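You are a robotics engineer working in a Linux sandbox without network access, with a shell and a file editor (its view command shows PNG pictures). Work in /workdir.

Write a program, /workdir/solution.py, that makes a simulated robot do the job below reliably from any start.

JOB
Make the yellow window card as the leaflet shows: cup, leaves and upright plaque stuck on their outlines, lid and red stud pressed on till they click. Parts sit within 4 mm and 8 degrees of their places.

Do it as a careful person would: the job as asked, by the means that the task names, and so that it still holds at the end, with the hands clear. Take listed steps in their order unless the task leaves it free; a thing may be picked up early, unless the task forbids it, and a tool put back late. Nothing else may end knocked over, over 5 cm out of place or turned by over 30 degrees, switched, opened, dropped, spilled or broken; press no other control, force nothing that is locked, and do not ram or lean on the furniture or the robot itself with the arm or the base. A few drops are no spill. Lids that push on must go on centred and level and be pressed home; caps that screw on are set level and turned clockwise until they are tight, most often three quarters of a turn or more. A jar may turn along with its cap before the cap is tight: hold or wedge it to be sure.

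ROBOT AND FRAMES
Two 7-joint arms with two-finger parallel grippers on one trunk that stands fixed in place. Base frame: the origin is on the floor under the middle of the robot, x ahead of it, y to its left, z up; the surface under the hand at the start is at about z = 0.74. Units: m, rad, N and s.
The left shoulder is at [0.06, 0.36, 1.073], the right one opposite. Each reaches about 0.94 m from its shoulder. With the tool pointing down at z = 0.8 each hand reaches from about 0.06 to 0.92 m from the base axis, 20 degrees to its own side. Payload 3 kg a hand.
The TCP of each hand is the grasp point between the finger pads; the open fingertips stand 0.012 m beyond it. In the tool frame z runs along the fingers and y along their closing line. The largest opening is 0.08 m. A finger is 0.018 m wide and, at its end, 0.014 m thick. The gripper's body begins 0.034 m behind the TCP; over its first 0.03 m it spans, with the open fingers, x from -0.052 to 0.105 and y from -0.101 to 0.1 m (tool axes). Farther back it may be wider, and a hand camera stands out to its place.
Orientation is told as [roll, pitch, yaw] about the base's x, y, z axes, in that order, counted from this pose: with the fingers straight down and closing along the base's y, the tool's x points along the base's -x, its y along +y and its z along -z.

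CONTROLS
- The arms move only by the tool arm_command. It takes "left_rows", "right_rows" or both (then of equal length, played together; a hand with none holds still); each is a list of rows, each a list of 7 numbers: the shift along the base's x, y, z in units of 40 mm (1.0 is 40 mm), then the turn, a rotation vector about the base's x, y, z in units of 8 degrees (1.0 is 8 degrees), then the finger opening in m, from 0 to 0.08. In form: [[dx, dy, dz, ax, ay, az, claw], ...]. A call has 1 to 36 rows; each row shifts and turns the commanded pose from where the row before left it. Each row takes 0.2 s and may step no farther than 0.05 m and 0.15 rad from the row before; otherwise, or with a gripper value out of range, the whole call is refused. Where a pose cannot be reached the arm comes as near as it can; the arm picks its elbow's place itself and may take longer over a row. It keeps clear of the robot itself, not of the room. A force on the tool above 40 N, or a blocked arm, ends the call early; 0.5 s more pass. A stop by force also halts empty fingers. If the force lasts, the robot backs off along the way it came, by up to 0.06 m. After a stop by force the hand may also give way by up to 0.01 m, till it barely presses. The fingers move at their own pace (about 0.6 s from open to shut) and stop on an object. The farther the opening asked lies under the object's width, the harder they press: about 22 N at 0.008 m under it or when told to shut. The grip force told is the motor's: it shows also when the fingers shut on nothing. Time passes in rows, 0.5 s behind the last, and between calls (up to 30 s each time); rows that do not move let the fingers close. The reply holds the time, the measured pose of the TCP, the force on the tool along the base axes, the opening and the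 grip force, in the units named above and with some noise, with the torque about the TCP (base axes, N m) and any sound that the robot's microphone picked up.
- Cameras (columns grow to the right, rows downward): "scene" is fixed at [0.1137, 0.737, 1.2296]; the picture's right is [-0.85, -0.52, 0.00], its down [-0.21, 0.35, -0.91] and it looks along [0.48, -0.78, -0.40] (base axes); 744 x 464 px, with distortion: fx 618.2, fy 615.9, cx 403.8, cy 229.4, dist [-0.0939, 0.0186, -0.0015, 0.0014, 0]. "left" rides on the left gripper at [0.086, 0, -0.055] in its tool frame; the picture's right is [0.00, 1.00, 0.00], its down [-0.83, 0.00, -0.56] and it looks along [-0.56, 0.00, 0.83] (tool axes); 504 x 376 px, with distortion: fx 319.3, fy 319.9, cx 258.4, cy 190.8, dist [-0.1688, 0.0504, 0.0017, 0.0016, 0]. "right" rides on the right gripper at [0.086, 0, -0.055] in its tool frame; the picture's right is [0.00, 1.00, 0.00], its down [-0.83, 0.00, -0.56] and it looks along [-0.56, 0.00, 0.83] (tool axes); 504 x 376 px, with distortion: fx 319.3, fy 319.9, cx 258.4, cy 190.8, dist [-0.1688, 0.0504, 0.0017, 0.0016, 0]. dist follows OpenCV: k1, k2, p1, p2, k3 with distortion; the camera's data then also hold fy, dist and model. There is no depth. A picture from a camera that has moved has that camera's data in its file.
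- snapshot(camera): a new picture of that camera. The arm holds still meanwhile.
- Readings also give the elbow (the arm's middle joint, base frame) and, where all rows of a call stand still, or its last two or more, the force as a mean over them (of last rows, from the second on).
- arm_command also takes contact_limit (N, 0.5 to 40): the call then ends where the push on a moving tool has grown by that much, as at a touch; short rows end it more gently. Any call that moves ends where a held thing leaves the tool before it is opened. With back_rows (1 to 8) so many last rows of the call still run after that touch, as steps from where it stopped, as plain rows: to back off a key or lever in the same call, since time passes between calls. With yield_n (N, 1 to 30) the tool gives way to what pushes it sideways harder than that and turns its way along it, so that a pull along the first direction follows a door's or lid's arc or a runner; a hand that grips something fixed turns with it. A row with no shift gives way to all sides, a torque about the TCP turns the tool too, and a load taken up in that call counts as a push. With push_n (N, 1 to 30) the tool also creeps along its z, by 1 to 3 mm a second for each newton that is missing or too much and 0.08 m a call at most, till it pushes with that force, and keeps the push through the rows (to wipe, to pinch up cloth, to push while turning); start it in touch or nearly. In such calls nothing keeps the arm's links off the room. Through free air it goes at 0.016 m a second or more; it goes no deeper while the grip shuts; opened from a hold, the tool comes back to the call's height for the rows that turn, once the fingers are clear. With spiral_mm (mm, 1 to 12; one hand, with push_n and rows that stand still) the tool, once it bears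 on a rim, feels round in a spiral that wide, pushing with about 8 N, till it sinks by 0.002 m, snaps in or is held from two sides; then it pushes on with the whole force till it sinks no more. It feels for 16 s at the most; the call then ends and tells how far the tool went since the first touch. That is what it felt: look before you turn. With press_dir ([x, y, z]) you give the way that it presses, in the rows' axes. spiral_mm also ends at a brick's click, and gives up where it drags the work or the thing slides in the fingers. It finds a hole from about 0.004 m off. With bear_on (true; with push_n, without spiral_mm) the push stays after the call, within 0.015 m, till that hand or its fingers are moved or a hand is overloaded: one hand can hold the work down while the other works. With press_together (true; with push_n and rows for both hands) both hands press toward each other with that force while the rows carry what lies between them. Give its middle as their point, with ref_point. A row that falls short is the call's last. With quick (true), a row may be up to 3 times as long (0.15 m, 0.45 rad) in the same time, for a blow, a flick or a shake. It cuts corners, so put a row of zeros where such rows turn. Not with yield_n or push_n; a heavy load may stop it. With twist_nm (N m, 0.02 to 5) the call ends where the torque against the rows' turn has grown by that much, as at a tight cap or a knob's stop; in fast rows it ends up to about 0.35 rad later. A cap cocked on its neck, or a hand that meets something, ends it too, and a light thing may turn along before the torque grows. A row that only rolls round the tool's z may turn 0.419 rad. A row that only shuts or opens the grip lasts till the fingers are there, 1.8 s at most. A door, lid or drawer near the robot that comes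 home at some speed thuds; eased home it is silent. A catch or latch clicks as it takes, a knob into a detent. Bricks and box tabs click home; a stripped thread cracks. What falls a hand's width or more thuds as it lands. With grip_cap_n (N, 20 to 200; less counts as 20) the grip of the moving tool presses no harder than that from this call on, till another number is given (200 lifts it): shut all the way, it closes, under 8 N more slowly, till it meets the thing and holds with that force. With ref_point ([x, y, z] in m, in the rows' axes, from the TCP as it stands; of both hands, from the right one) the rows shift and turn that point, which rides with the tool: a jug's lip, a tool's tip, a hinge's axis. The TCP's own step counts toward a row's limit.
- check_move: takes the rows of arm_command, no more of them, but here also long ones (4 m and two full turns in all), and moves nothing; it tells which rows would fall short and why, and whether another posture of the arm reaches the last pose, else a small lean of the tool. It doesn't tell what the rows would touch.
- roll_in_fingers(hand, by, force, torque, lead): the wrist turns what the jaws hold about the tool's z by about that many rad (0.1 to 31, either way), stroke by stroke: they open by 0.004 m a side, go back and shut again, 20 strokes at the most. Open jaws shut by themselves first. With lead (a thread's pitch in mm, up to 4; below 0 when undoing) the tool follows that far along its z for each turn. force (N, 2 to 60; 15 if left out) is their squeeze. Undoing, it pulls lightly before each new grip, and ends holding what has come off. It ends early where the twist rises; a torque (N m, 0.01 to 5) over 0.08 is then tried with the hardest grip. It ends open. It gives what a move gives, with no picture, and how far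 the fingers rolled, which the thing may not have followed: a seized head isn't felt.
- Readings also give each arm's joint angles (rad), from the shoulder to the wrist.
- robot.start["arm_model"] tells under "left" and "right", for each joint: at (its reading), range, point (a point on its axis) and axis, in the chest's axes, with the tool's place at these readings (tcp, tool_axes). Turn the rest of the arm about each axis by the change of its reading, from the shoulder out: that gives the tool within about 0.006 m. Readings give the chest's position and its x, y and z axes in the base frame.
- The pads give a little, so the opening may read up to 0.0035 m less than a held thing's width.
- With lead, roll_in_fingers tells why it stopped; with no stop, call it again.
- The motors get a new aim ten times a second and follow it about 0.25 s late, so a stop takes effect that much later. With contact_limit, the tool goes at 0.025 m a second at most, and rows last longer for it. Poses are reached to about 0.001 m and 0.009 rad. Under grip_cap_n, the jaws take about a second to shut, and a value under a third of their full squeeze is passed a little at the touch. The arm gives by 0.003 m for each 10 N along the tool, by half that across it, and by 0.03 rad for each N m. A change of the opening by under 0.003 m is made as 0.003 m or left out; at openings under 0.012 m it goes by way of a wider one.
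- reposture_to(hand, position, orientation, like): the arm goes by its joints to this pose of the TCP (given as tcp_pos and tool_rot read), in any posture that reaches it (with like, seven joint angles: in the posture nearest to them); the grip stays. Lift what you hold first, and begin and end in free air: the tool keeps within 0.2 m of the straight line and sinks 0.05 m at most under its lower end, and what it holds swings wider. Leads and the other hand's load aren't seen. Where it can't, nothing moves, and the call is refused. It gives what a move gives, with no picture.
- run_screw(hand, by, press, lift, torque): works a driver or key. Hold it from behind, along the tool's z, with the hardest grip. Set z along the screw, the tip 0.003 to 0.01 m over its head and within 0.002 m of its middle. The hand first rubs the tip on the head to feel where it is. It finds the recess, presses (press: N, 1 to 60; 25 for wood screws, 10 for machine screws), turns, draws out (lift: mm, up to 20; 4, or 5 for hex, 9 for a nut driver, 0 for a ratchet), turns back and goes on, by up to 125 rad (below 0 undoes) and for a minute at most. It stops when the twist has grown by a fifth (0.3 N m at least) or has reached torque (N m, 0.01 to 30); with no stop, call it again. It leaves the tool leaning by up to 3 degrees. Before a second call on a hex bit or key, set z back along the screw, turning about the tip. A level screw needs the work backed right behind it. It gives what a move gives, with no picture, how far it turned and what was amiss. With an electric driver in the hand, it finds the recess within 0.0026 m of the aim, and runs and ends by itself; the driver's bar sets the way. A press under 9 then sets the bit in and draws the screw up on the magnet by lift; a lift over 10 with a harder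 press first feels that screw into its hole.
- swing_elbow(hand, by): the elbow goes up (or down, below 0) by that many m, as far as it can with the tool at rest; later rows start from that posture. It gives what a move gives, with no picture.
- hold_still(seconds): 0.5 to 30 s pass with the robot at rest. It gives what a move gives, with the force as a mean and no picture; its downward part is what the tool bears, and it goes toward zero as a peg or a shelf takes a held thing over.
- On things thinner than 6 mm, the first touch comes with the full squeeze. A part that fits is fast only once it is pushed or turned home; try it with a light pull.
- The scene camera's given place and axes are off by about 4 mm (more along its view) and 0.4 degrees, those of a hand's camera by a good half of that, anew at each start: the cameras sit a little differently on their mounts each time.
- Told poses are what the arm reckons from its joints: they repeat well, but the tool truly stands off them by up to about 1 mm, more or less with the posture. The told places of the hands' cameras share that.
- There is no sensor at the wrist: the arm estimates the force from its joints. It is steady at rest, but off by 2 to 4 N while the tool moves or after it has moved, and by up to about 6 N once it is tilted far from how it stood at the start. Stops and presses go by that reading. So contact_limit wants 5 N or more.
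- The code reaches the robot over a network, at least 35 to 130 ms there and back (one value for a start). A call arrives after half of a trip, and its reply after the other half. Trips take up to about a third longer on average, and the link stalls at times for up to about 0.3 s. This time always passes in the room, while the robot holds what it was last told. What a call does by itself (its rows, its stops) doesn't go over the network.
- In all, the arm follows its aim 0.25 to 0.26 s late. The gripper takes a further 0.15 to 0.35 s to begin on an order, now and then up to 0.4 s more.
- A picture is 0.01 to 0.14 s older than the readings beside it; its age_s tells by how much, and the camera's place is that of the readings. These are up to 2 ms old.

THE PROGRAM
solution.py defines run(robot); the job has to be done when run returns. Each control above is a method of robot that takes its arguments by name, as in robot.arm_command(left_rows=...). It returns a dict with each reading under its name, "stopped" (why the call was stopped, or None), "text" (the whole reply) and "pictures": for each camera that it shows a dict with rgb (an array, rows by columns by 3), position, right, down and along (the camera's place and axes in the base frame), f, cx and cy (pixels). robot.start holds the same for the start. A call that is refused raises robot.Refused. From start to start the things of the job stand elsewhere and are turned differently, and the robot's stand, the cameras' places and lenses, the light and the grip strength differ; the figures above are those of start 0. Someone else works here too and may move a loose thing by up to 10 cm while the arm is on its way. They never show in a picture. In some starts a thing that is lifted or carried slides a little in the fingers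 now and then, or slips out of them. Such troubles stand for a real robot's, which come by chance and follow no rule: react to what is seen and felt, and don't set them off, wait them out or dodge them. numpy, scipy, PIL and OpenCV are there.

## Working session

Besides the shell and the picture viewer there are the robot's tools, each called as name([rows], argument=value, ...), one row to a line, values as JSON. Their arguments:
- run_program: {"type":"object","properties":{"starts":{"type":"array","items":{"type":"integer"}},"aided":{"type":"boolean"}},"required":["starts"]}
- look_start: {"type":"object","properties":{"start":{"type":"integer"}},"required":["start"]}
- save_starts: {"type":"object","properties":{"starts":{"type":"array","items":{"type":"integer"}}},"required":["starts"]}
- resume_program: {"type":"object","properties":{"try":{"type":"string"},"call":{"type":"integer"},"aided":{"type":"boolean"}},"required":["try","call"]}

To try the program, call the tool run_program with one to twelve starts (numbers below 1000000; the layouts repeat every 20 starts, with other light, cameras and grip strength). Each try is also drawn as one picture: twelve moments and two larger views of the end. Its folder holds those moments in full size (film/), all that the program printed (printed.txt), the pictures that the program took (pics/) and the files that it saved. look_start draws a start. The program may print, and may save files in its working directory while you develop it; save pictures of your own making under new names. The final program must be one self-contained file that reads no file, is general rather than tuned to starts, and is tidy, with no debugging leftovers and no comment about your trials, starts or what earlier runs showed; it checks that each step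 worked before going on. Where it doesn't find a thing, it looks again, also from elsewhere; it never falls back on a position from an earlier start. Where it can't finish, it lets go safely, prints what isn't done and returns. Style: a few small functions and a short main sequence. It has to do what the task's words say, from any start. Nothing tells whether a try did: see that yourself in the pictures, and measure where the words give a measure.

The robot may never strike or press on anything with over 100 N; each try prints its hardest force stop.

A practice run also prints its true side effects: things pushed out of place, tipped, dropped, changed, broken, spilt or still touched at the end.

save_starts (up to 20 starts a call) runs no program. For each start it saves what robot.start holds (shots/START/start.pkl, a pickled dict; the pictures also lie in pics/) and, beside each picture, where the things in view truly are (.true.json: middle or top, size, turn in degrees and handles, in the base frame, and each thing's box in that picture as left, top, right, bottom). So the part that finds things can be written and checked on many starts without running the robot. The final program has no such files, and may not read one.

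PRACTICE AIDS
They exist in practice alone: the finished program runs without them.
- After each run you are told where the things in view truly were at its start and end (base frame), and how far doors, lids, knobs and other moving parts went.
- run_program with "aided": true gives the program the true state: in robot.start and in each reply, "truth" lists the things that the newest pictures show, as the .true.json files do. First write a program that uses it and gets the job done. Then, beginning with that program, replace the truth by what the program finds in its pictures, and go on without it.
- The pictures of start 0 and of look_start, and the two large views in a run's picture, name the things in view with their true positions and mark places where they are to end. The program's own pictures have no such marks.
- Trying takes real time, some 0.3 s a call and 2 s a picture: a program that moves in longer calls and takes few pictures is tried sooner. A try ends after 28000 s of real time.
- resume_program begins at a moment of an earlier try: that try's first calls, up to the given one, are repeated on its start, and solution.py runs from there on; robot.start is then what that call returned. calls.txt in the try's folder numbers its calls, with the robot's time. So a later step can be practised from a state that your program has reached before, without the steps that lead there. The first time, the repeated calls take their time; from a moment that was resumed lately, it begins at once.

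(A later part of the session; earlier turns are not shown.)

run_program(starts=[295,280,283,285,286,288,289,290,291,292,293,294], aided=true)

```text
start 295: the program ran to its end; ended at 458 s after 293 calls; force stops 0; side effects: none; picture: runs/087_start295/film.png
truly, at the start (base frame, m): yellow window card middle [0.713, 0.079, 0.754], turned 38.0 degrees; shaker cup middle [0.756, 0.252, 0.76], turned -105.0 degrees; gold shaker bead middle [0.845, 0.223, 0.754], turned 159.0 degrees; gold shaker bead middle [0.726, 0.371, 0.754], turned 9.0 degrees; gold shaker bead middle [0.871, 0.026, 0.744], turned -65.0 degrees; stick-on leaf middle [0.78, -0.185, 0.761], turned -90.0 degrees; stick-on leaf middle [0.78, -0.255, 0.761], turned -90.0 degrees; stick-on plaque middle [0.7, -0.22, 0.761], turned -90.0 degrees; shaker lid middle [0.585, 0.16, 0.755], turned 180.0 degrees; red press stud middle [0.603, -0.243, 0.755], turned -40.0 degrees; yellow window card cover middle [0.641, 0.011, 0.76], turned to 11.0 degrees (shut 180.0, open 0.0); pink project board middle [0.69, 0.015, 0.749], turned -90.0 degrees
truly, at the end (base frame, m): yellow window card middle [0.627, -0.033, 0.754], turned -90.0 degrees; shaker cup middle [0.657, -0.033, 0.759], turned 125.0 degrees; gold shaker bead middle [0.657, -0.024, 0.759], turned 29.0 degrees; gold shaker bead middle [0.648, -0.038, 0.759], turned -120.0 degrees; gold shaker bead middle [0.666, -0.041, 0.759], turned 26.0 degrees; stick-on leaf middle [0.595, -0.046, 0.756], turned 125.0 degrees; stick-on leaf middle [0.601, -0.016, 0.756], turned -125.0 degrees; stick-on plaque middle [0.565, -0.033, 0.756], turned -90.0 degrees; shaker lid middle [0.657, -0.033, 0.766], turned 49.0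 degrees; red press stud middle [0.607, -0.07, 0.758], turned 51.0 degrees
truly, parts that move: yellow window card cover turns from 180 (shut) to 0 (open) degrees: 11 at the start, 11 to 180.1 on the way, 179.7 at the end
The card is made.

start 280: the program ran to its end; ended at 507 s after 324 calls; force stops 0; side effects: none; picture: runs/087_start280/film.png
truly, at the start (base frame, m): yellow window card middle [0.62, -0.085, 0.754], turned -90.0 degrees; shaker cup middle [0.584, 0.134, 0.758], turned -61.0 degrees; gold shaker bead middle [0.529, 0.123, 0.754], turned -92.0 degrees; gold shaker bead middle [0.472, 0.286, 0.754], turned 14.0 degrees; stick-on leaf middle [0.68, -0.235, 0.761], turned -90.0 degrees; stick-on leaf middle [0.68, -0.305, 0.761], turned -90.0 degrees; stick-on plaque middle [0.6, -0.27, 0.761], turned -90.0 degrees; shaker lid middle [0.67, 0.319, 0.755], turned 59.0 degrees; yellow window card cover middle [0.611, 0.014, 0.76], turned to 11.0 degrees (shut 180.0, open 0.0); pink project board middle [0.59, -0.035, 0.749], turned -90.0 degrees; window card leaflet middle [0.905, -0.137, 0.873], turned -79.0 degrees
truly, at the end (base frame, m): yellow window card middle [0.624, -0.035, 0.754], turned -89.0 degrees; shaker cup middle [0.653, -0.035, 0.759], turned -59.0 degrees; gold shaker bead middle [0.663, -0.039, 0.759], turned -28.0 degrees; gold shaker bead middle [0.651, -0.025, 0.759], turned -91.0 degrees; gold shaker bead middle [0.647, -0.042, 0.759], turned 14.0 degrees; stick-on leaf middle [0.592, -0.048, 0.756], turned 126.0 degrees; stick-on leaf middle [0.597, -0.019, 0.756], turned -123.0 degrees; stick-on plaque middle [0.563, -0.036, 0.756], turned -89.0 degrees; shaker lid middle [0.654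, -0.035, 0.766], turned 60.0 degrees; red press stud middle [0.605, -0.072, 0.758], turned 141.0 degrees
truly, parts that move: yellow window card cover turns from 180 (shut) to 0 (open) degrees: 11 at the start, 11 to 180.1 on the way, 179.7 at the end
The card is made.

start 283: the program ran to its end; ended at 488 s after 316 calls; force stops 0; side effects: none; picture: runs/087_start283/film.png
truly, at the start (base frame, m): yellow window card middle [0.59, 0.058, 0.754], turned -8.0 degrees; shaker cup middle [0.537, 0.296, 0.758], turned -99.0 degrees; gold shaker bead middle [0.518, 0.381, 0.754], turned 140.0 degrees; gold shaker bead middle [0.561, 0.421, 0.754], turned -76.0 degrees; gold shaker bead middle [0.763, 0.331, 0.744], turned -125.0 degrees; stick-on leaf middle [0.68, -0.135, 0.761], turned -90.0 degrees; stick-on leaf middle [0.68, -0.205, 0.761], turned -90.0 degrees; stick-on plaque middle [0.6, -0.17, 0.761], turned -90.0 degrees; shaker lid middle [0.7, 0.364, 0.755], turned 28.0 degrees; red press stud middle [0.722, -0.001, 0.755], turned 100.0 degrees; yellow window card cover middle [0.491, 0.063, 0.76], turned to 11.0 degrees (shut 180.0, open 0.0); pink project board middle [0.59, 0.065, 0.749], turned -90.0 degrees; window card leaflet middle [0.928, -0.016, 0.873], turned -108.0 degrees
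truly, at the end (base frame, m): yellow window card middle [0.627, -0.03, 0.754], turned -91.0 degrees; shaker cup middle [0.658, -0.028, 0.759], turned -180.0 degrees; gold shaker bead middle [0.668, -0.035, 0.759], turned 59.0 degrees; gold shaker bead middle [0.658, -0.019, 0.759], turned -164.0 degrees; gold shaker bead middle [0.647, -0.035, 0.759], turned 141.0 degrees; stick-on leaf middle [0.595, -0.043, 0.756], turned 124.0 degrees; stick-on leaf middle [0.602, -0.012, 0.756], turned -126.0 degrees; stick-on plaque middle [0.566, -0.028, 0.756], turned -91.0 degrees; shaker lid middle [0.658, -0.029, 0.766], turned -53.0 degrees; red press stud middle [0.607, -0.066, 0.758], turned -168.0 degrees
truly, parts that move: yellow window card cover turns from 180 (shut) to 0 (open) degrees: 11 at the start, 10.9 to 180.1 on the way, 179.7 at the end
The card is made.

start 285: the program ran to its end; ended at 473 s after 318 calls; force stops 0; side effects: none; picture: runs/087_start285/film.png
truly, at the start (base frame, m): yellow window card middle [0.713, 0.065, 0.754], turned -107.0 degrees; shaker cup middle [0.559, 0.142, 0.758], turned 95.0 degrees; gold shaker bead middle [0.676, 0.322, 0.754], turned -46.0 degrees; gold shaker bead middle [0.604, 0.231, 0.754], turned -7.0 degrees; gold shaker bead middle [0.727, 0.431, 0.754], turned 29.0 degrees; stick-on leaf middle [0.78, -0.135, 0.761], turned -90.0 degrees; stick-on leaf middle [0.78, -0.205, 0.761], turned -90.0 degrees; stick-on plaque middle [0.7, -0.17, 0.761], turned -90.0 degrees; shaker lid middle [0.755, 0.281, 0.757], turned -90.0 degrees; red press stud middle [0.785, -0.287, 0.755], turned 100.0 degrees; yellow window card cover middle [0.734, 0.163, 0.76], turned to 11.0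 degrees (shut 180.0, open 0.0); pink project board middle [0.69, 0.065, 0.749], turned -90.0 degrees
truly, at the end (base frame, m): yellow window card middle [0.626, -0.031, 0.754], turned -89.0 degrees; shaker cup middle [0.656, -0.031, 0.759], turned 116.0 degrees; gold shaker bead middle [0.648, -0.038, 0.759], turned -26.0 degrees; gold shaker bead middle [0.654, -0.022, 0.759], turned 15.0 degrees; gold shaker bead middle [0.664, -0.034, 0.759], turned 50.0 degrees; stick-on leaf middle [0.593, -0.044, 0.756], turned 126.0 degrees; stick-on leaf middle [0.599, -0.015, 0.756], turned -124.0 degrees; stick-on plaque middle [0.564, -0.031, 0.756], turned -89.0 degrees; shaker lid middle [0.656, -0.031, 0.765], turned -70.0 degrees; red press stud middle [0.607, -0.068, 0.758], turned -164.0 degrees
truly, parts that move: yellow window card cover turns from 180 (shut) to 0 (open) degrees: 11 at the start, 11 to 180.1 on the way, 179.7 at the end
The card is made.

start 286: the program ran to its end; ended at 475 s after 299 calls; force stops 0; side effects: none; picture: runs/087_start286/film.png
truly, at the start (base frame, m): yellow window card middle [0.72, -0.135, 0.754], turned -90.0 degrees; shaker cup middle [0.57, 0.109, 0.758], turned 20.0 degrees; gold shaker bead middle [0.636, 0.131, 0.754], turned -84.0 degrees; gold shaker bead middle [0.588, -0.069, 0.754], turned -112.0 degrees; gold shaker bead middle [0.617, -0.102, 0.754], turned 75.0 degrees; stick-on leaf middle [0.78, -0.285, 0.761], turned -90.0 degrees; stick-on leaf middle [0.78, -0.355, 0.761], turned -90.0 degrees; stick-on plaque middle [0.7, -0.32, 0.761], turned -90.0 degrees; shaker lid middle [0.798, 0.078, 0.756], turned 171.0 degrees; red press stud middle [0.749, -0.211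, 0.755], turned -138.0 degrees; yellow window card cover middle [0.711, -0.036, 0.76], turned to 11.0 degrees (shut 180.0, open 0.0); pink project board middle [0.69, -0.085, 0.749], turned -90.0 degrees
truly, at the end (base frame, m): yellow window card middle [0.628, -0.036, 0.754], turned -90.0 degrees; shaker cup middle [0.658, -0.036, 0.76], turned 28.0 degrees; gold shaker bead middle [0.656, -0.024, 0.759], turned -86.0 degrees; gold shaker bead middle [0.649, -0.042, 0.759], turned -110.0 degrees; gold shaker bead middle [0.668, -0.037, 0.759], turned 75.0 degrees; stick-on leaf middle [0.601, -0.02, 0.756], turned -125.0 degrees; stick-on leaf middle [0.595, -0.049, 0.756], turned 125.0 degrees; stick-on plaque middle [0.567, -0.036, 0.756], turned -90.0 degrees; shaker lid middle [0.659, -0.036, 0.766], turned 141.0 degrees; red press stud middle [0.608, -0.073, 0.758], turned -47.0 degrees
truly, parts that move: yellow window card cover turns from 180 (shut) to 0 (open) degrees: 11 at the start, 10.9 to 180.1 on the way, 179.7 at the end
The card is made.

start 288: the program ran to its end; ended at 352 s after 223 calls; force stops 0; side effects: none; picture: runs/087_start288/film.png
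truly, at the start (base frame, m): yellow window card middle [0.562, -0.043, 0.754], turned 167.0 degrees; shaker cup middle [0.52, 0.113, 0.758], turned -131.0 degrees; gold shaker bead middle [0.536, 0.289, 0.754], turned 139.0 degrees; gold shaker bead middle [0.646, 0.089, 0.754], turned 58.0 degrees; gold shaker bead middle [0.736, 0.323, 0.754], turned -89.0 degrees; stick-on leaf middle [0.68, -0.235, 0.761], turned -90.0 degrees; stick-on leaf middle [0.68, -0.305, 0.761], turned -90.0 degrees; stick-on plaque middle [0.6, -0.27, 0.761], turned -90.0 degrees; shaker lid middle [0.614, 0.336, 0.755], turned -104.0 degrees; red press stud middle [0.566, -0.207, 0.755], turned 137.0 degrees; pink project board middle [0.59, -0.035, 0.749], turned -90.0 degrees; yellow window card cover middle [0.661, -0.057, 0.76], turned to 11.0 degrees (shut 180.0, open 0.0); window card leaflet middle [0.888, 0.047, 0.873], turned -97.0 degrees
truly, at the end (base frame, m): yellow window card middle [0.564, -0.043, 0.764], turned 167.0 degrees; shaker cup middle [0.648, -0.029, 0.759], turned -32.0 degrees; gold shaker bead middle [0.642, -0.037, 0.759], turned -122.0 degrees; gold shaker bead middle [0.649, -0.02, 0.759], turned 155.0 degrees; gold shaker bead middle [0.657, -0.035, 0.759], turned 17.0 degrees; stick-on leaf middle [0.68, -0.235, 0.761], turned -90.0 degrees; stick-on leaf middle [0.68, -0.305, 0.761], turned -90.0 degrees; stick-on plaque middle [0.6, -0.27, 0.761], turned -90.0 degrees; shaker lid middle [0.648, -0.029, 0.766], turned -4.0 degrees; red press stud middle [0.566, -0.207, 0.755], turned 137.0 degrees
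truly, parts that move: yellow window card cover turns from 180 (shut) to 0 (open) degrees: 11 at the start, 11 to 11.4 on the way, 11.4 at the end
Not done: fold, stud, first leaf, second leaf, plaque (the card is not in sight).

start 289: the program ran to its end; ended at 511 s after 337 calls; force stops 0; side effects: none; picture: runs/087_start289/film.png
truly, at the start (base frame, m): yellow window card middle [0.659, 0.022, 0.754], turned 99.0 degrees; shaker cup middle [0.688, 0.387, 0.758], turned 73.0 degrees; gold shaker bead middle [0.682, 0.163, 0.754], turned -54.0 degrees; gold shaker bead middle [0.629, 0.391, 0.754], turned 101.0 degrees; gold shaker bead middle [0.556, 0.388, 0.754], turned 138.0 degrees; stick-on leaf middle [0.68, -0.185, 0.761], turned -90.0 degrees; stick-on leaf middle [0.68, -0.255, 0.761], turned -90.0 degrees; stick-on plaque middle [0.6, -0.22, 0.761], turned -90.0 degrees; shaker lid middle [0.486, 0.168, 0.755], turned 123.0 degrees; red press stud middle [0.478, 0.072, 0.755], turned -57.0 degrees; yellow window card cover middle [0.683, -0.075, 0.76], turned to 11.0 degrees (shut 180.0, open 0.0); pink project board middle [0.59, 0.015, 0.749], turned -90.0 degrees
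truly, at the end (base frame, m): yellow window card middle [0.629, -0.031, 0.754], turned -89.0 degrees; shaker cup middle [0.659, -0.032, 0.76], turned -116.0 degrees; gold shaker bead middle [0.65, -0.04, 0.759], turned 117.0 degrees; gold shaker bead middle [0.661, -0.021, 0.759], turned -88.0 degrees; gold shaker bead middle [0.669, -0.039, 0.759], turned -55.0 degrees; stick-on leaf middle [0.602, -0.015, 0.756], turned -125.0 degrees; stick-on leaf middle [0.596, -0.045, 0.756], turned 126.0 degrees; stick-on plaque middle [0.568, -0.032, 0.756], turned -89.0 degrees; shaker lid middle [0.659, -0.032, 0.766], turned -67.0 degrees; red press stud middle [0.609, -0.069, 0.758], turned 34.0 degrees
truly, parts that move: yellow window card cover turns from 180 (shut) to 0 (open) degrees: 11 at the start, 10.9 to 180.1 on the way, 179.7 at the end
The card is made.

start 290: the program ran to its end; ended at 536 s after 346 calls; force stops 0; side effects: none; picture: runs/087_start290/film.png
truly, at the start (base frame, m): yellow window card middle [0.698, -0.067, 0.754], turned -116.0 degrees; shaker cup middle [0.54, 0.175, 0.758], turned -106.0 degrees; gold shaker bead middle [0.6, 0.06, 0.754], turned -36.0 degrees; gold shaker bead middle [0.682, 0.265, 0.754], turned -131.0 degrees; gold shaker bead middle [0.737, 0.162, 0.754], turned 37.0 degrees; stick-on leaf middle [0.78, -0.185, 0.761], turned -90.0 degrees; stick-on leaf middle [0.78, -0.255, 0.761], turned -90.0 degrees; stick-on plaque middle [0.7, -0.22, 0.761], turned -90.0 degrees; shaker lid middle [0.821, 0.219, 0.755], turned 81.0 degrees; red press stud middle [0.843, -0.124, 0.755], turned -78.0 degrees; pink project board middle [0.69, 0.015, 0.749], turned -90.0 degrees;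 yellow window card cover middle [0.734, 0.025, 0.76], turned to 11.0 degrees (shut 180.0, open 0.0)
truly, at the end (base frame, m): yellow window card middle [0.626, -0.032, 0.754], turned -89.0 degrees; shaker cup middle [0.656, -0.031, 0.76], turned -94.0 degrees; gold shaker bead middle [0.653, -0.019, 0.759], turned -5.0 degrees; gold shaker bead middle [0.666, -0.034, 0.759], turned -128.0 degrees; gold shaker bead middle [0.645, -0.036, 0.759], turned 44.0 degrees; stick-on leaf middle [0.599, -0.015, 0.756], turned -123.0 degrees; stick-on leaf middle [0.593, -0.045, 0.756], turned 126.0 degrees; stick-on plaque middle [0.564, -0.034, 0.756], turned -88.0 degrees; shaker lid middle [0.656, -0.031, 0.766], turned 20.0 degrees; red press stud middle [0.607, -0.07, 0.758], turned 5.0 degrees
truly, parts that move: yellow window card cover turns from 180 (shut) to 0 (open) degrees: 11 at the start, 10.9 to 180.1 on the way, 179.7 at the end
The card is made.

start 291: the program ran to its end; ended at 512 s after 326 calls; force stops 0; side effects: none; picture: runs/087_start291/film.png
truly, at the start (base frame, m): yellow window card middle [0.577, -0.083, 0.754], turned -158.0 degrees; shaker cup middle [0.692, 0.106, 0.758], turned -54.0 degrees; gold shaker bead middle [0.805, 0.28, 0.754], turned -160.0 degrees; gold shaker bead middle [0.584, 0.23, 0.754], turned 148.0 degrees; gold shaker bead middle [0.538, 0.048, 0.754], turned -154.0 degrees; stick-on leaf middle [0.78, -0.235, 0.761], turned -90.0 degrees; stick-on leaf middle [0.78, -0.305, 0.761], turned -90.0 degrees; stick-on plaque middle [0.7, -0.27, 0.761], turned -90.0 degrees; shaker lid middle [0.603, 0.317, 0.755], turned 23.0 degrees; red press stud middle [0.582, 0.065,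 0.755], turned 153.0 degrees; yellow window card cover middle [0.665, -0.038, 0.76], turned to 11.0 degrees (shut 180.0, open 0.0); pink project board middle [0.69, -0.035, 0.749], turned -90.0 degrees
truly, at the end (base frame, m): yellow window card middle [0.627, -0.036, 0.754], turned -90.0 degrees; shaker cup middle [0.657, -0.036, 0.759], turned 15.0 degrees; gold shaker bead middle [0.658, -0.031, 0.759], turned -104.0 degrees; gold shaker bead middle [0.646, -0.041, 0.759], turned -140.0 degrees; gold shaker bead middle [0.666, -0.045, 0.759], turned -72.0 degrees; stick-on leaf middle [0.595, -0.049, 0.756], turned 125.0 degrees; stick-on leaf middle [0.6, -0.02, 0.756], turned -125.0 degrees; stick-on plaque middle [0.565, -0.036, 0.756], turned -90.0 degrees; shaker lid middle [0.657, -0.036, 0.765], turned 93.0 degrees; red press stud middle [0.607, -0.073, 0.758], turned -114.0 degrees
truly, parts that move: yellow window card cover turns from 180 (shut) to 0 (open) degrees: 11 at the start, 11 to 180.1 on the way, 179.7 at the end
The card is made.

start 292: the program ran to its end; ended at 694 s after 453 calls; force stops 0; side effects: none; picture: runs/087_start292/film.png
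truly, at the start (base frame, m): yellow window card middle [0.67, -0.135, 0.754], turned -90.0 degrees; shaker cup middle [0.616, 0.076, 0.758], turned -79.0 degrees; gold shaker bead middle [0.684, 0.087, 0.756], turned -132.0 degrees; gold shaker bead middle [0.533, 0.176, 0.754], turned -29.0 degrees; gold shaker bead middle [0.768, -0.094, 0.754], turned 36.0 degrees; stick-on leaf middle [0.73, -0.285, 0.761], turned -90.0 degrees; stick-on leaf middle [0.73, -0.355, 0.761], turned -90.0 degrees; stick-on plaque middle [0.65, -0.32, 0.761], turned -90.0 degrees; shaker lid middle [0.771, 0.075, 0.755], turned -43.0 degrees; red press stud middle [0.568, -0.082, 0.755], turned -99.0 degrees; yellow window card cover middle [0.661, -0.036, 0.76], turned to 11.0 degrees (shut 180.0, open 0.0); pink project board middle [0.64, -0.085, 0.749], turned -90.0 degrees
truly, at the end (base frame, m): yellow window card middle [0.626, -0.037, 0.754], turned -90.0 degrees; shaker cup middle [0.655, -0.037, 0.76], turned -77.0 degrees; gold shaker bead middle [0.654, -0.025, 0.759], turned -129.0 degrees; gold shaker bead middle [0.656, -0.046, 0.759], turned 9.0 degrees; gold shaker bead middle [0.643, -0.037, 0.759], turned 31.0 degrees; stick-on leaf middle [0.592, -0.05, 0.756], turned 125.0 degrees; stick-on leaf middle [0.599, -0.02, 0.756], turned -125.0 degrees; stick-on plaque middle [0.564, -0.037, 0.756], turned -90.0 degrees; shaker lid middle [0.656, -0.037, 0.766], turned -53.0 degrees; red press stud middle [0.605, -0.074, 0.758], turned -15.0 degrees
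truly, parts that move: yellow window card cover turns from 180 (shut) to 0 (open) degrees: 11 at the start, 10.9 to 180.1 on the way, 179.7 at the end
The card is made.

start 293: the program ran to its end; ended at 525 s after 348 calls; force stops 0; side effects: none; picture: runs/087_start293/film.png
truly, at the start (base frame, m): yellow window card middle [0.668, 0.103, 0.754], turned 100.0 degrees; shaker cup middle [0.649, 0.382, 0.758], turned 176.0 degrees; gold shaker bead middle [0.535, 0.147, 0.754], turned -14.0 degrees; gold shaker bead middle [0.751, 0.232, 0.754], turned -85.0 degrees; gold shaker bead middle [0.508, 0.274, 0.754], turned 2.0 degrees; stick-on leaf middle [0.73, -0.185, 0.761], turned -90.0 degrees; stick-on leaf middle [0.73, -0.255, 0.761], turned -90.0 degrees; stick-on plaque middle [0.65, -0.22, 0.761], turned -90.0 degrees; shaker lid middle [0.548, 0.339, 0.755], turned -167.0 degrees; red press stud middle [0.629, -0.098, 0.755], turned -156.0 degrees; yellow window card cover middle [0.694, 0.007, 0.76], turned to 11.0 degrees (shut 180.0, open 0.0); pink project board middle [0.64, 0.015, 0.749], turned -90.0 degrees
truly, at the end (base frame, m): yellow window card middle [0.627, -0.032, 0.754], turned -91.0 degrees; shaker cup middle [0.657, -0.033, 0.759], turned -15.0 degrees; gold shaker bead middle [0.668, -0.037, 0.759], turned 157.0 degrees; gold shaker bead middle [0.658, -0.02, 0.759], turned 85.0 degrees; gold shaker bead middle [0.649, -0.039, 0.759], turned 172.0 degrees; stick-on leaf middle [0.6, -0.015, 0.756], turned -125.0 degrees; stick-on leaf middle [0.595, -0.046, 0.756], turned 125.0 degrees; stick-on plaque middle [0.565, -0.031, 0.756], turned -90.0 degrees; shaker lid middle [0.657, -0.033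, 0.765], turned 3.0 degrees; red press stud middle [0.607, -0.069, 0.758], turned -66.0 degrees
truly, parts that move: yellow window card cover turns from 180 (shut) to 0 (open) degrees: 11 at the start, 11 to 180.1 on the way, 179.7 at the end
The card is made.

start 294: the program ran to its end; ended at 483 s after 299 calls; force stops 0; side effects: none; picture: runs/087_start294/film.png
truly, at the start (base frame, m): yellow window card middle [0.663, -0.042, 0.754], turned -21.0 degrees; shaker cup middle [0.677, 0.384, 0.758], turned 174.0 degrees; gold shaker bead middle [0.66, 0.256, 0.754], turned 8.0 degrees; gold shaker bead middle [0.532, 0.364, 0.754], turned -153.0 degrees; gold shaker bead middle [0.515, 0.275, 0.754], turned -112.0 degrees; stick-on leaf middle [0.68, -0.185, 0.761], turned -90.0 degrees; stick-on leaf middle [0.68, -0.255, 0.761], turned -90.0 degrees; stick-on plaque middle [0.6, -0.22, 0.761], turned -90.0 degrees; shaker lid middle [0.723, 0.278, 0.755], turned -88.0 degrees; red press stud middle [0.709, -0.19, 0.755], turned 101.0 degrees; pink project board middle [0.59, 0.015, 0.749], turned -90.0 degrees; yellow window card cover middle [0.567, -0.014, 0.76], turned to 11.0 degrees (shut 180.0, open 0.0); window card leaflet middle [0.922, -0.097, 0.873], turned -86.0 degrees
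truly, at the end (base frame, m): yellow window card middle [0.626, -0.033, 0.754], turned -89.0 degrees; shaker cup middle [0.656, -0.032, 0.759], turned 105.0 degrees; gold shaker bead middle [0.657, -0.022, 0.759], turned -64.0 degrees; gold shaker bead middle [0.665, -0.037, 0.759], turned 139.0 degrees; gold shaker bead middle [0.646, -0.036, 0.759], turned -174.0 degrees; stick-on leaf middle [0.594, -0.047, 0.756], turned 127.0 degrees; stick-on leaf middle [0.598, -0.017, 0.756], turned -123.0 degrees; stick-on plaque middle [0.563, -0.033, 0.756], turned -89.0 degrees; shaker lid middle [0.656, -0.032, 0.765], turned -156.0 degrees; red press stud middle [0.607, -0.07, 0.758], turned -165.0 degrees
truly, parts that move: yellow window card cover turns from 180 (shut) to 0 (open) degrees: 11 at the start, 11 to 180.1 on the way, 179.7 at the end
The card is made.
```

```bash
cd /workdir; cat dev/p3.py
```

```text
# ---------------------------------------------------------------- the steps

def sits(bench, hand, kind, place, limit):
    """Where the thing lies on the card, if that is within the limit of its place and not askew."""
    period = {'leaf': 180, 'plaque': 360}.get(kind)
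    for off in bench.inspect(hand, kind, place):
        if gap(off, pose()) < limit and (not period or abs(wrap(angles(off)[0], 0, period)) < 5):
            return place @ pose(*off[:2, 3])


def fetch(bench, kind, place):
    """Picks the thing up. A leaf or plaque that is wedged on the card or hidden by it is tipped out first."""
    if kind not in SPARE:
        return bench.pick(kind, place)
    for hand in bench.right, bench.left:
        with suppress(Unfinished):
            return bench.pick(kind, place, leans=(0,))
        carry_card(bench, pose(y=-0.12 * hand.sign) @ bench.card, tipper=hand)
        bench.survey()
    return bench.pick(kind, place, leans=(0,))


def stick_on(bench, kind, place, hand=None):
    """Sets a thing on its outline, unless the hand just left it there, and presses it fast."""
    for limit in np.linspace(0.0027, 0.0032, TRIES):
        if hand is None:
            hand = fetch(bench, kind, place)
            goal = bench.bring(hand, place)
            if goal is not None:
                hand.set_down(goal)
                hand.release()
            else:
                bench.things[kind] = []
        lies = sits(bench, hand, kind, place, limit)
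        if lies is not None and bench.press_on(hand, kind, lies):
            if sits(bench, hand, kind, place, limit + 0.0005) is not None:
                return lies
        hand = None
    raise Unfinished(f'the {kind} does not sit on its outline')


def stick_cup(bench):
    bench.cup = stick_on(bench, 'cup', RING)


def next_spot(beads):
    """The spot at the cup's wall that leaves the most room between all three beads."""
    plans = combinations([pose(yaw=yaw) @ pose(0.012) for yaw in AROUND], 3 - len(beads))
    return max(plans, key=lambda plan: min(gap(a, b) for a in plan for b in (*plan, *beads) if a is not b))[0]


def put_bead(bench, spot):
    """Lets a bead go below the rim, over a spot of the cup's floor; gives the hand that did."""
    place = spot @ pose(-0.004, 0, TOPS['cup'] - CUP_FLOOR - GRIPS['bead'].tips)
    hand = bench.pick('bead', place)
    goal = bench.bring(hand, place)
    if goal is not None:
        hand.set_down(goal)
        hand.move(pose(*0.004 * (bench.card @ spot)[:2, 0], 0.001) @ hand.pose, step=0.002)
        hand.release()
    return hand


def add_beads(bench, beads=()):
    floor = raised(bench.cup, CUP_FLOOR)
    for _ in range(3 * TRIES):
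        if len(beads) >= 3:
            return
        beads = bench.inspect(put_bead(bench, floor @ next_spot(beads)), 'bead', floor)
    raise Unfinished('the beads are not all in the cup')


def level_beads(bench):
    """Shuts the fingers along the cup's rim from four sides, which topples a bead that stands proud."""
    for yaw in 0, 90, 45, 135:
        rim = bench.card @ raised(bench.cup, TOPS['cup'] + 0.012)
        hand, grip = bench.handiest(rim, [Grip(0, 0.04, 0, pose(yaw=yaw + half)) for half in (0, 180)])
        hand.opening = grip.opening
        bench.travel(hand, raised(rim @ grip.pose, 0.015))
        hand.set_down(rim @ grip.pose)
        hand.set_fingers(0)
        hand.release()
        beads = bench.inspect(hand, 'bead', raised(bench.cup, CUP_FLOOR))
    add_beads(bench, beads)


def fill_cup(bench):
    try:
        add_beads(bench)
    except Unfinished:  # a missing bead may lie on another one or on the rim
        level_beads(bench)


def close_cup(bench):
    """Sets the lid on the cup, lets go and presses on its middle till it clicks."""
    seat = raised(bench.cup, LID_SEAT)

    def over_cup(view):
        cup, share = fit([view], LOOKS['cup'], bench.card @ bench.cup, (3, 3, 1, 0.1, 0.5, 0.5))
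        return pose(*within(bench.card, cup)[:2, 3], seat[2, 3]) if share > 0.5 else seat

    for attempt in range(TRIES + 1):
        hand = bench.pick('lid', seat)
        goal = bench.bring(hand, seat, aim=over_cup)
        if goal is None:
            continue
        hand.clicked = False
        hand.set_down(goal)
        hand.release()
        for off in bench.inspect(hand, 'lid', seat):
            if gap(off, pose()) < 0.005 and not hand.clicked:
                bench.press_on(hand, 'lid', seat @ pose(*off[:2, 3]), 25)
        if hand.clicked:
            stick_on(bench, 'lid', LID, hand)
            return
        if attempt % 2:
            bench.set_aside(bench.pick('lid', seat), bench.free_spot(bench.card @ seat))
            level_beads(bench)
    raise Unfinished('the lid does not click')


def folding_place(bench):
    """Where both hands reach the card best, with its hinge to the left."""
    x, y = bench.board.mean(1)
    return pose(np.clip(0.62, x - 0.07, x + 0.04), np.clip(-0.03, y - 0.09, y + 0.05), BOARD, yaw=-90)


def ready_stud(bench, card):
    """Sees that the stud lies where the right hand gets it while the left one holds the card shut."""
    for _ in range(TRIES):
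        stud = bench.locate('stud')
        (near, far), (right, _) = bench.board
        x, y = stud[:2, 3]
        if near < x < min(far - 0.02, 0.78) and right < y < card[1, 3] - 0.13:
            return
        spot = bench.free_spot(card, (-0.26, -0.15))
        bench.set_aside(bench.pick('stud', within(bench.card, spot)), spot)
    raise Unfinished('the stud cannot be put within reach')


def tip_out(hand):
    """Tilts the held card toward the hand's side, so that what lies loose on it slides off."""
    level = raised(hand.pose, 0.035)
    about = pose(*level[:3, 3])
    tilts = [about @ pose(roll=-roll * hand.sign) @ within(about, level) for roll in range(0, 57, 4)]
    hand.move(*tilts)
    hand.move(*tilts[::-1])


def carry_card(bench, target, tipper=None):
    """Carries the card by its lid to the target, turning it over the middle of the board."""
    hands, leans = ([tipper], (0,)) if tipper else (bench.hands, LEANS)
    for _ in range(TRIES):
        if gap(bench.card, target) < 0.02 and abs(angles(within(target, bench.card))[0]) < 8:
            return
        plans = {h: bench.plan_grasp(h, 'lid', bench.card @ LID, target @ LID, leans, True) for h in hands}
        hand = min(plans, key=lambda h: plans[h][0])
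        grip, hand.opening = LID @ plans[hand][1].pose, GRIPS['lid'].opening
        bench.travel(hand, raised(bench.card @ grip, HOVER))
        if not bench.track_card(hand.look()):
            bench.find_card(hand)
            continue
        if hand.take('lid', bench.card @ LID, plans[hand][1]):
            if tipper:
                tip_out(hand)
            goal = raised(target @ grip, 0.035)
            middle = pose(bench.board[0].mean() - 0.04, target[1, 3], goal[2, 3])
            path = [np.c_[p[:, :3], middle[:, 3]] for p in (hand.pose, goal)]
            hand.move(*path, goal, step=0.02)
            bench.card = hand.pose @ np.linalg.inv(grip)
            bench.card[2, 3] = BOARD
            if hand.holds():
                hand.set_down(target @ grip)
            hand.release()
        bench.things['cup'] = bench.things['lid'] = bench.things['bead'] = []
        stick_on(bench, 'lid', LID, hand)
    raise Unfinished('the card cannot be moved')


def on_cover(card, radius, angle, lean):
    """The left hand's pose with its fingertips' edge on the cover, that far from the hinge."""
    return card @ pose(-0.05, -0.063, 0.0013, lean=-angle) @ pose(-radius, lean=angle + lean) @ pose(-0.009, 0, 0.012)


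LIFTING = ((0.096, 9, 20), (0.095, 15, 25), (0.094, 22, 30), (0.092, 30, 35), (0.09, 45, 40),
           (0.088, 60, 45), (0.088, 75, 45), (0.088, 90, 45), (0.086, 100, 45))
FOLDING = (0.078, 110, 45), (0.064, 120, 40), (0.052, 130, 34), (0.042, 140, 27)
SHUTTING = (0.042, 150, 22), (0.042, 160, 20)


def fold_cover(bench):
    """The right hand pins the back panel while the left one swings the cover over and keeps it down."""
    left, right = bench.hands
    bench.find_card(left)
    card = bench.card
    left.opening, right.opening = 0.0, 0.08
    under = on_cover(card, 0.112, 4.5, 18)
    bench.travel(left, raised(under, 0.02))
    left.move(under, step=0.01, contact_limit=6)
    left.busy = True
    pin = card @ pose(0.042, -0.054, 0.0013, 180, 17, 3) @ pose(0.009, 0.054, 0.012)
    bench.travel(right, raised(pin, 0.012))
    right.touch(raised(pin, -0.004), 5)
    right.press(15, bear_on=True)
    left.move(on_cover(card, 0.096, 5, 18), step=0.005)
    left.move(*(on_cover(card, *at) for at in LIFTING), step=0.012)
    left.move(*(on_cover(card, *at) for at in FOLDING), step=0.005)
    right.move(card @ pose(0.005, 0, 0.015) @ within(card, right.pose),
               card @ pose(0.085, 0, 0.075) @ within(card, right.pose), step=0.02)
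    left.move(*(on_cover(card, *at) for at in SHUTTING), raised(on_cover(card, 0.042, 180, 20), 0.006), step=0.004)
    bench.card_kind = 'shut card'


def is_shut(bench):
    """Whether the right hand sees the printed flower on its side of the window."""
    bench.travel(bench.right, raised(bench.card @ POST @ pose(yaw=180, lean=12), HOVER))
    view = bench.right.look()
    if not bench.track_card(view):
        return False
    petals = carry(bench.card @ RING, circle(37, 1)[None, np.arange(-7, 8), 0, :3])
    return np.mean(sample(view.tone['yellow'], view.pixels(petals)) < 0) > 0.6


def press_stud(bench):
    """The right hand presses the stud home, leaning away from the left one, which then lets go."""
    for _ in range(TRIES):
        ready_stud(bench, folding_place(bench))
        hand = bench.pick('stud', POST, (12,))
        hand.clicked = False
        goal = bench.bring(hand, POST, turns=(180,))
        if goal is not None:
            hand.set_down(raised(goal, 0.002))
            if hand.holds() and not hand.clicked:
                hand.move(raised(hand.pose, -0.02), step=0.002, contact_limit=25)
            hand.release()
        lies = sits(bench, hand, 'stud', POST, 0.004)
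        if lies is not None and not hand.clicked:
            bench.press_on(hand, 'stud', lies, 30)
        if lies is not None and hand.clicked:
            bench.left.lift(0.04)
            bench.left.busy = False
            return
    raise Unfinished('the stud does not click')


def shut_card(bench):
    target = folding_place(bench)
    for _ in range(3):
        ready_stud(bench, target)
        carry_card(bench, target)
        fold_cover(bench)
        if is_shut(bench):
            return
        bench.left.lift(0.12)
        bench.left.busy, bench.card_kind = False, 'card'
        bench.find_card(bench.right)
    raise Unfinished('the cover does not fold shut')


STEPS = {'cup': stick_cup, 'beads': fill_cup, 'lid': close_cup, 'fold': shut_card, 'stud': press_stud,
         'first leaf': lambda bench: stick_on(bench, 'leaf', LEAVES[0]),
         'second leaf': lambda bench: stick_on(bench, 'leaf', LEAVES[1]),
         'plaque': lambda bench: stick_on(bench, 'plaque', PLAQUE)}


def clear_away(bench):
    """Sets down what a hand still holds and takes both hands back."""
    for hand in bench.hands[::-1]:
        if hand.holds():
            hand.move(raised(hand.pose, TABLE - hand.pose[2, 3]), step=0.004, contact_limit=6)
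            hand.release()
        hand.lift(0.03)
    for hand in bench.hands:
        bench.park(hand)


def run(robot):
    bench, to_do = Bench(robot), list(STEPS)
    try:
        for name, step in STEPS.items():
            step(bench)
            to_do.remove(name)
        print('The card is made.')
    except (Unfinished, robot.Refused) as trouble:
        print(f'Not done: {", ".join(to_do)} ({trouble}).')
    with suppress(Unfinished, robot.Refused):
        clear_away(bench)
```

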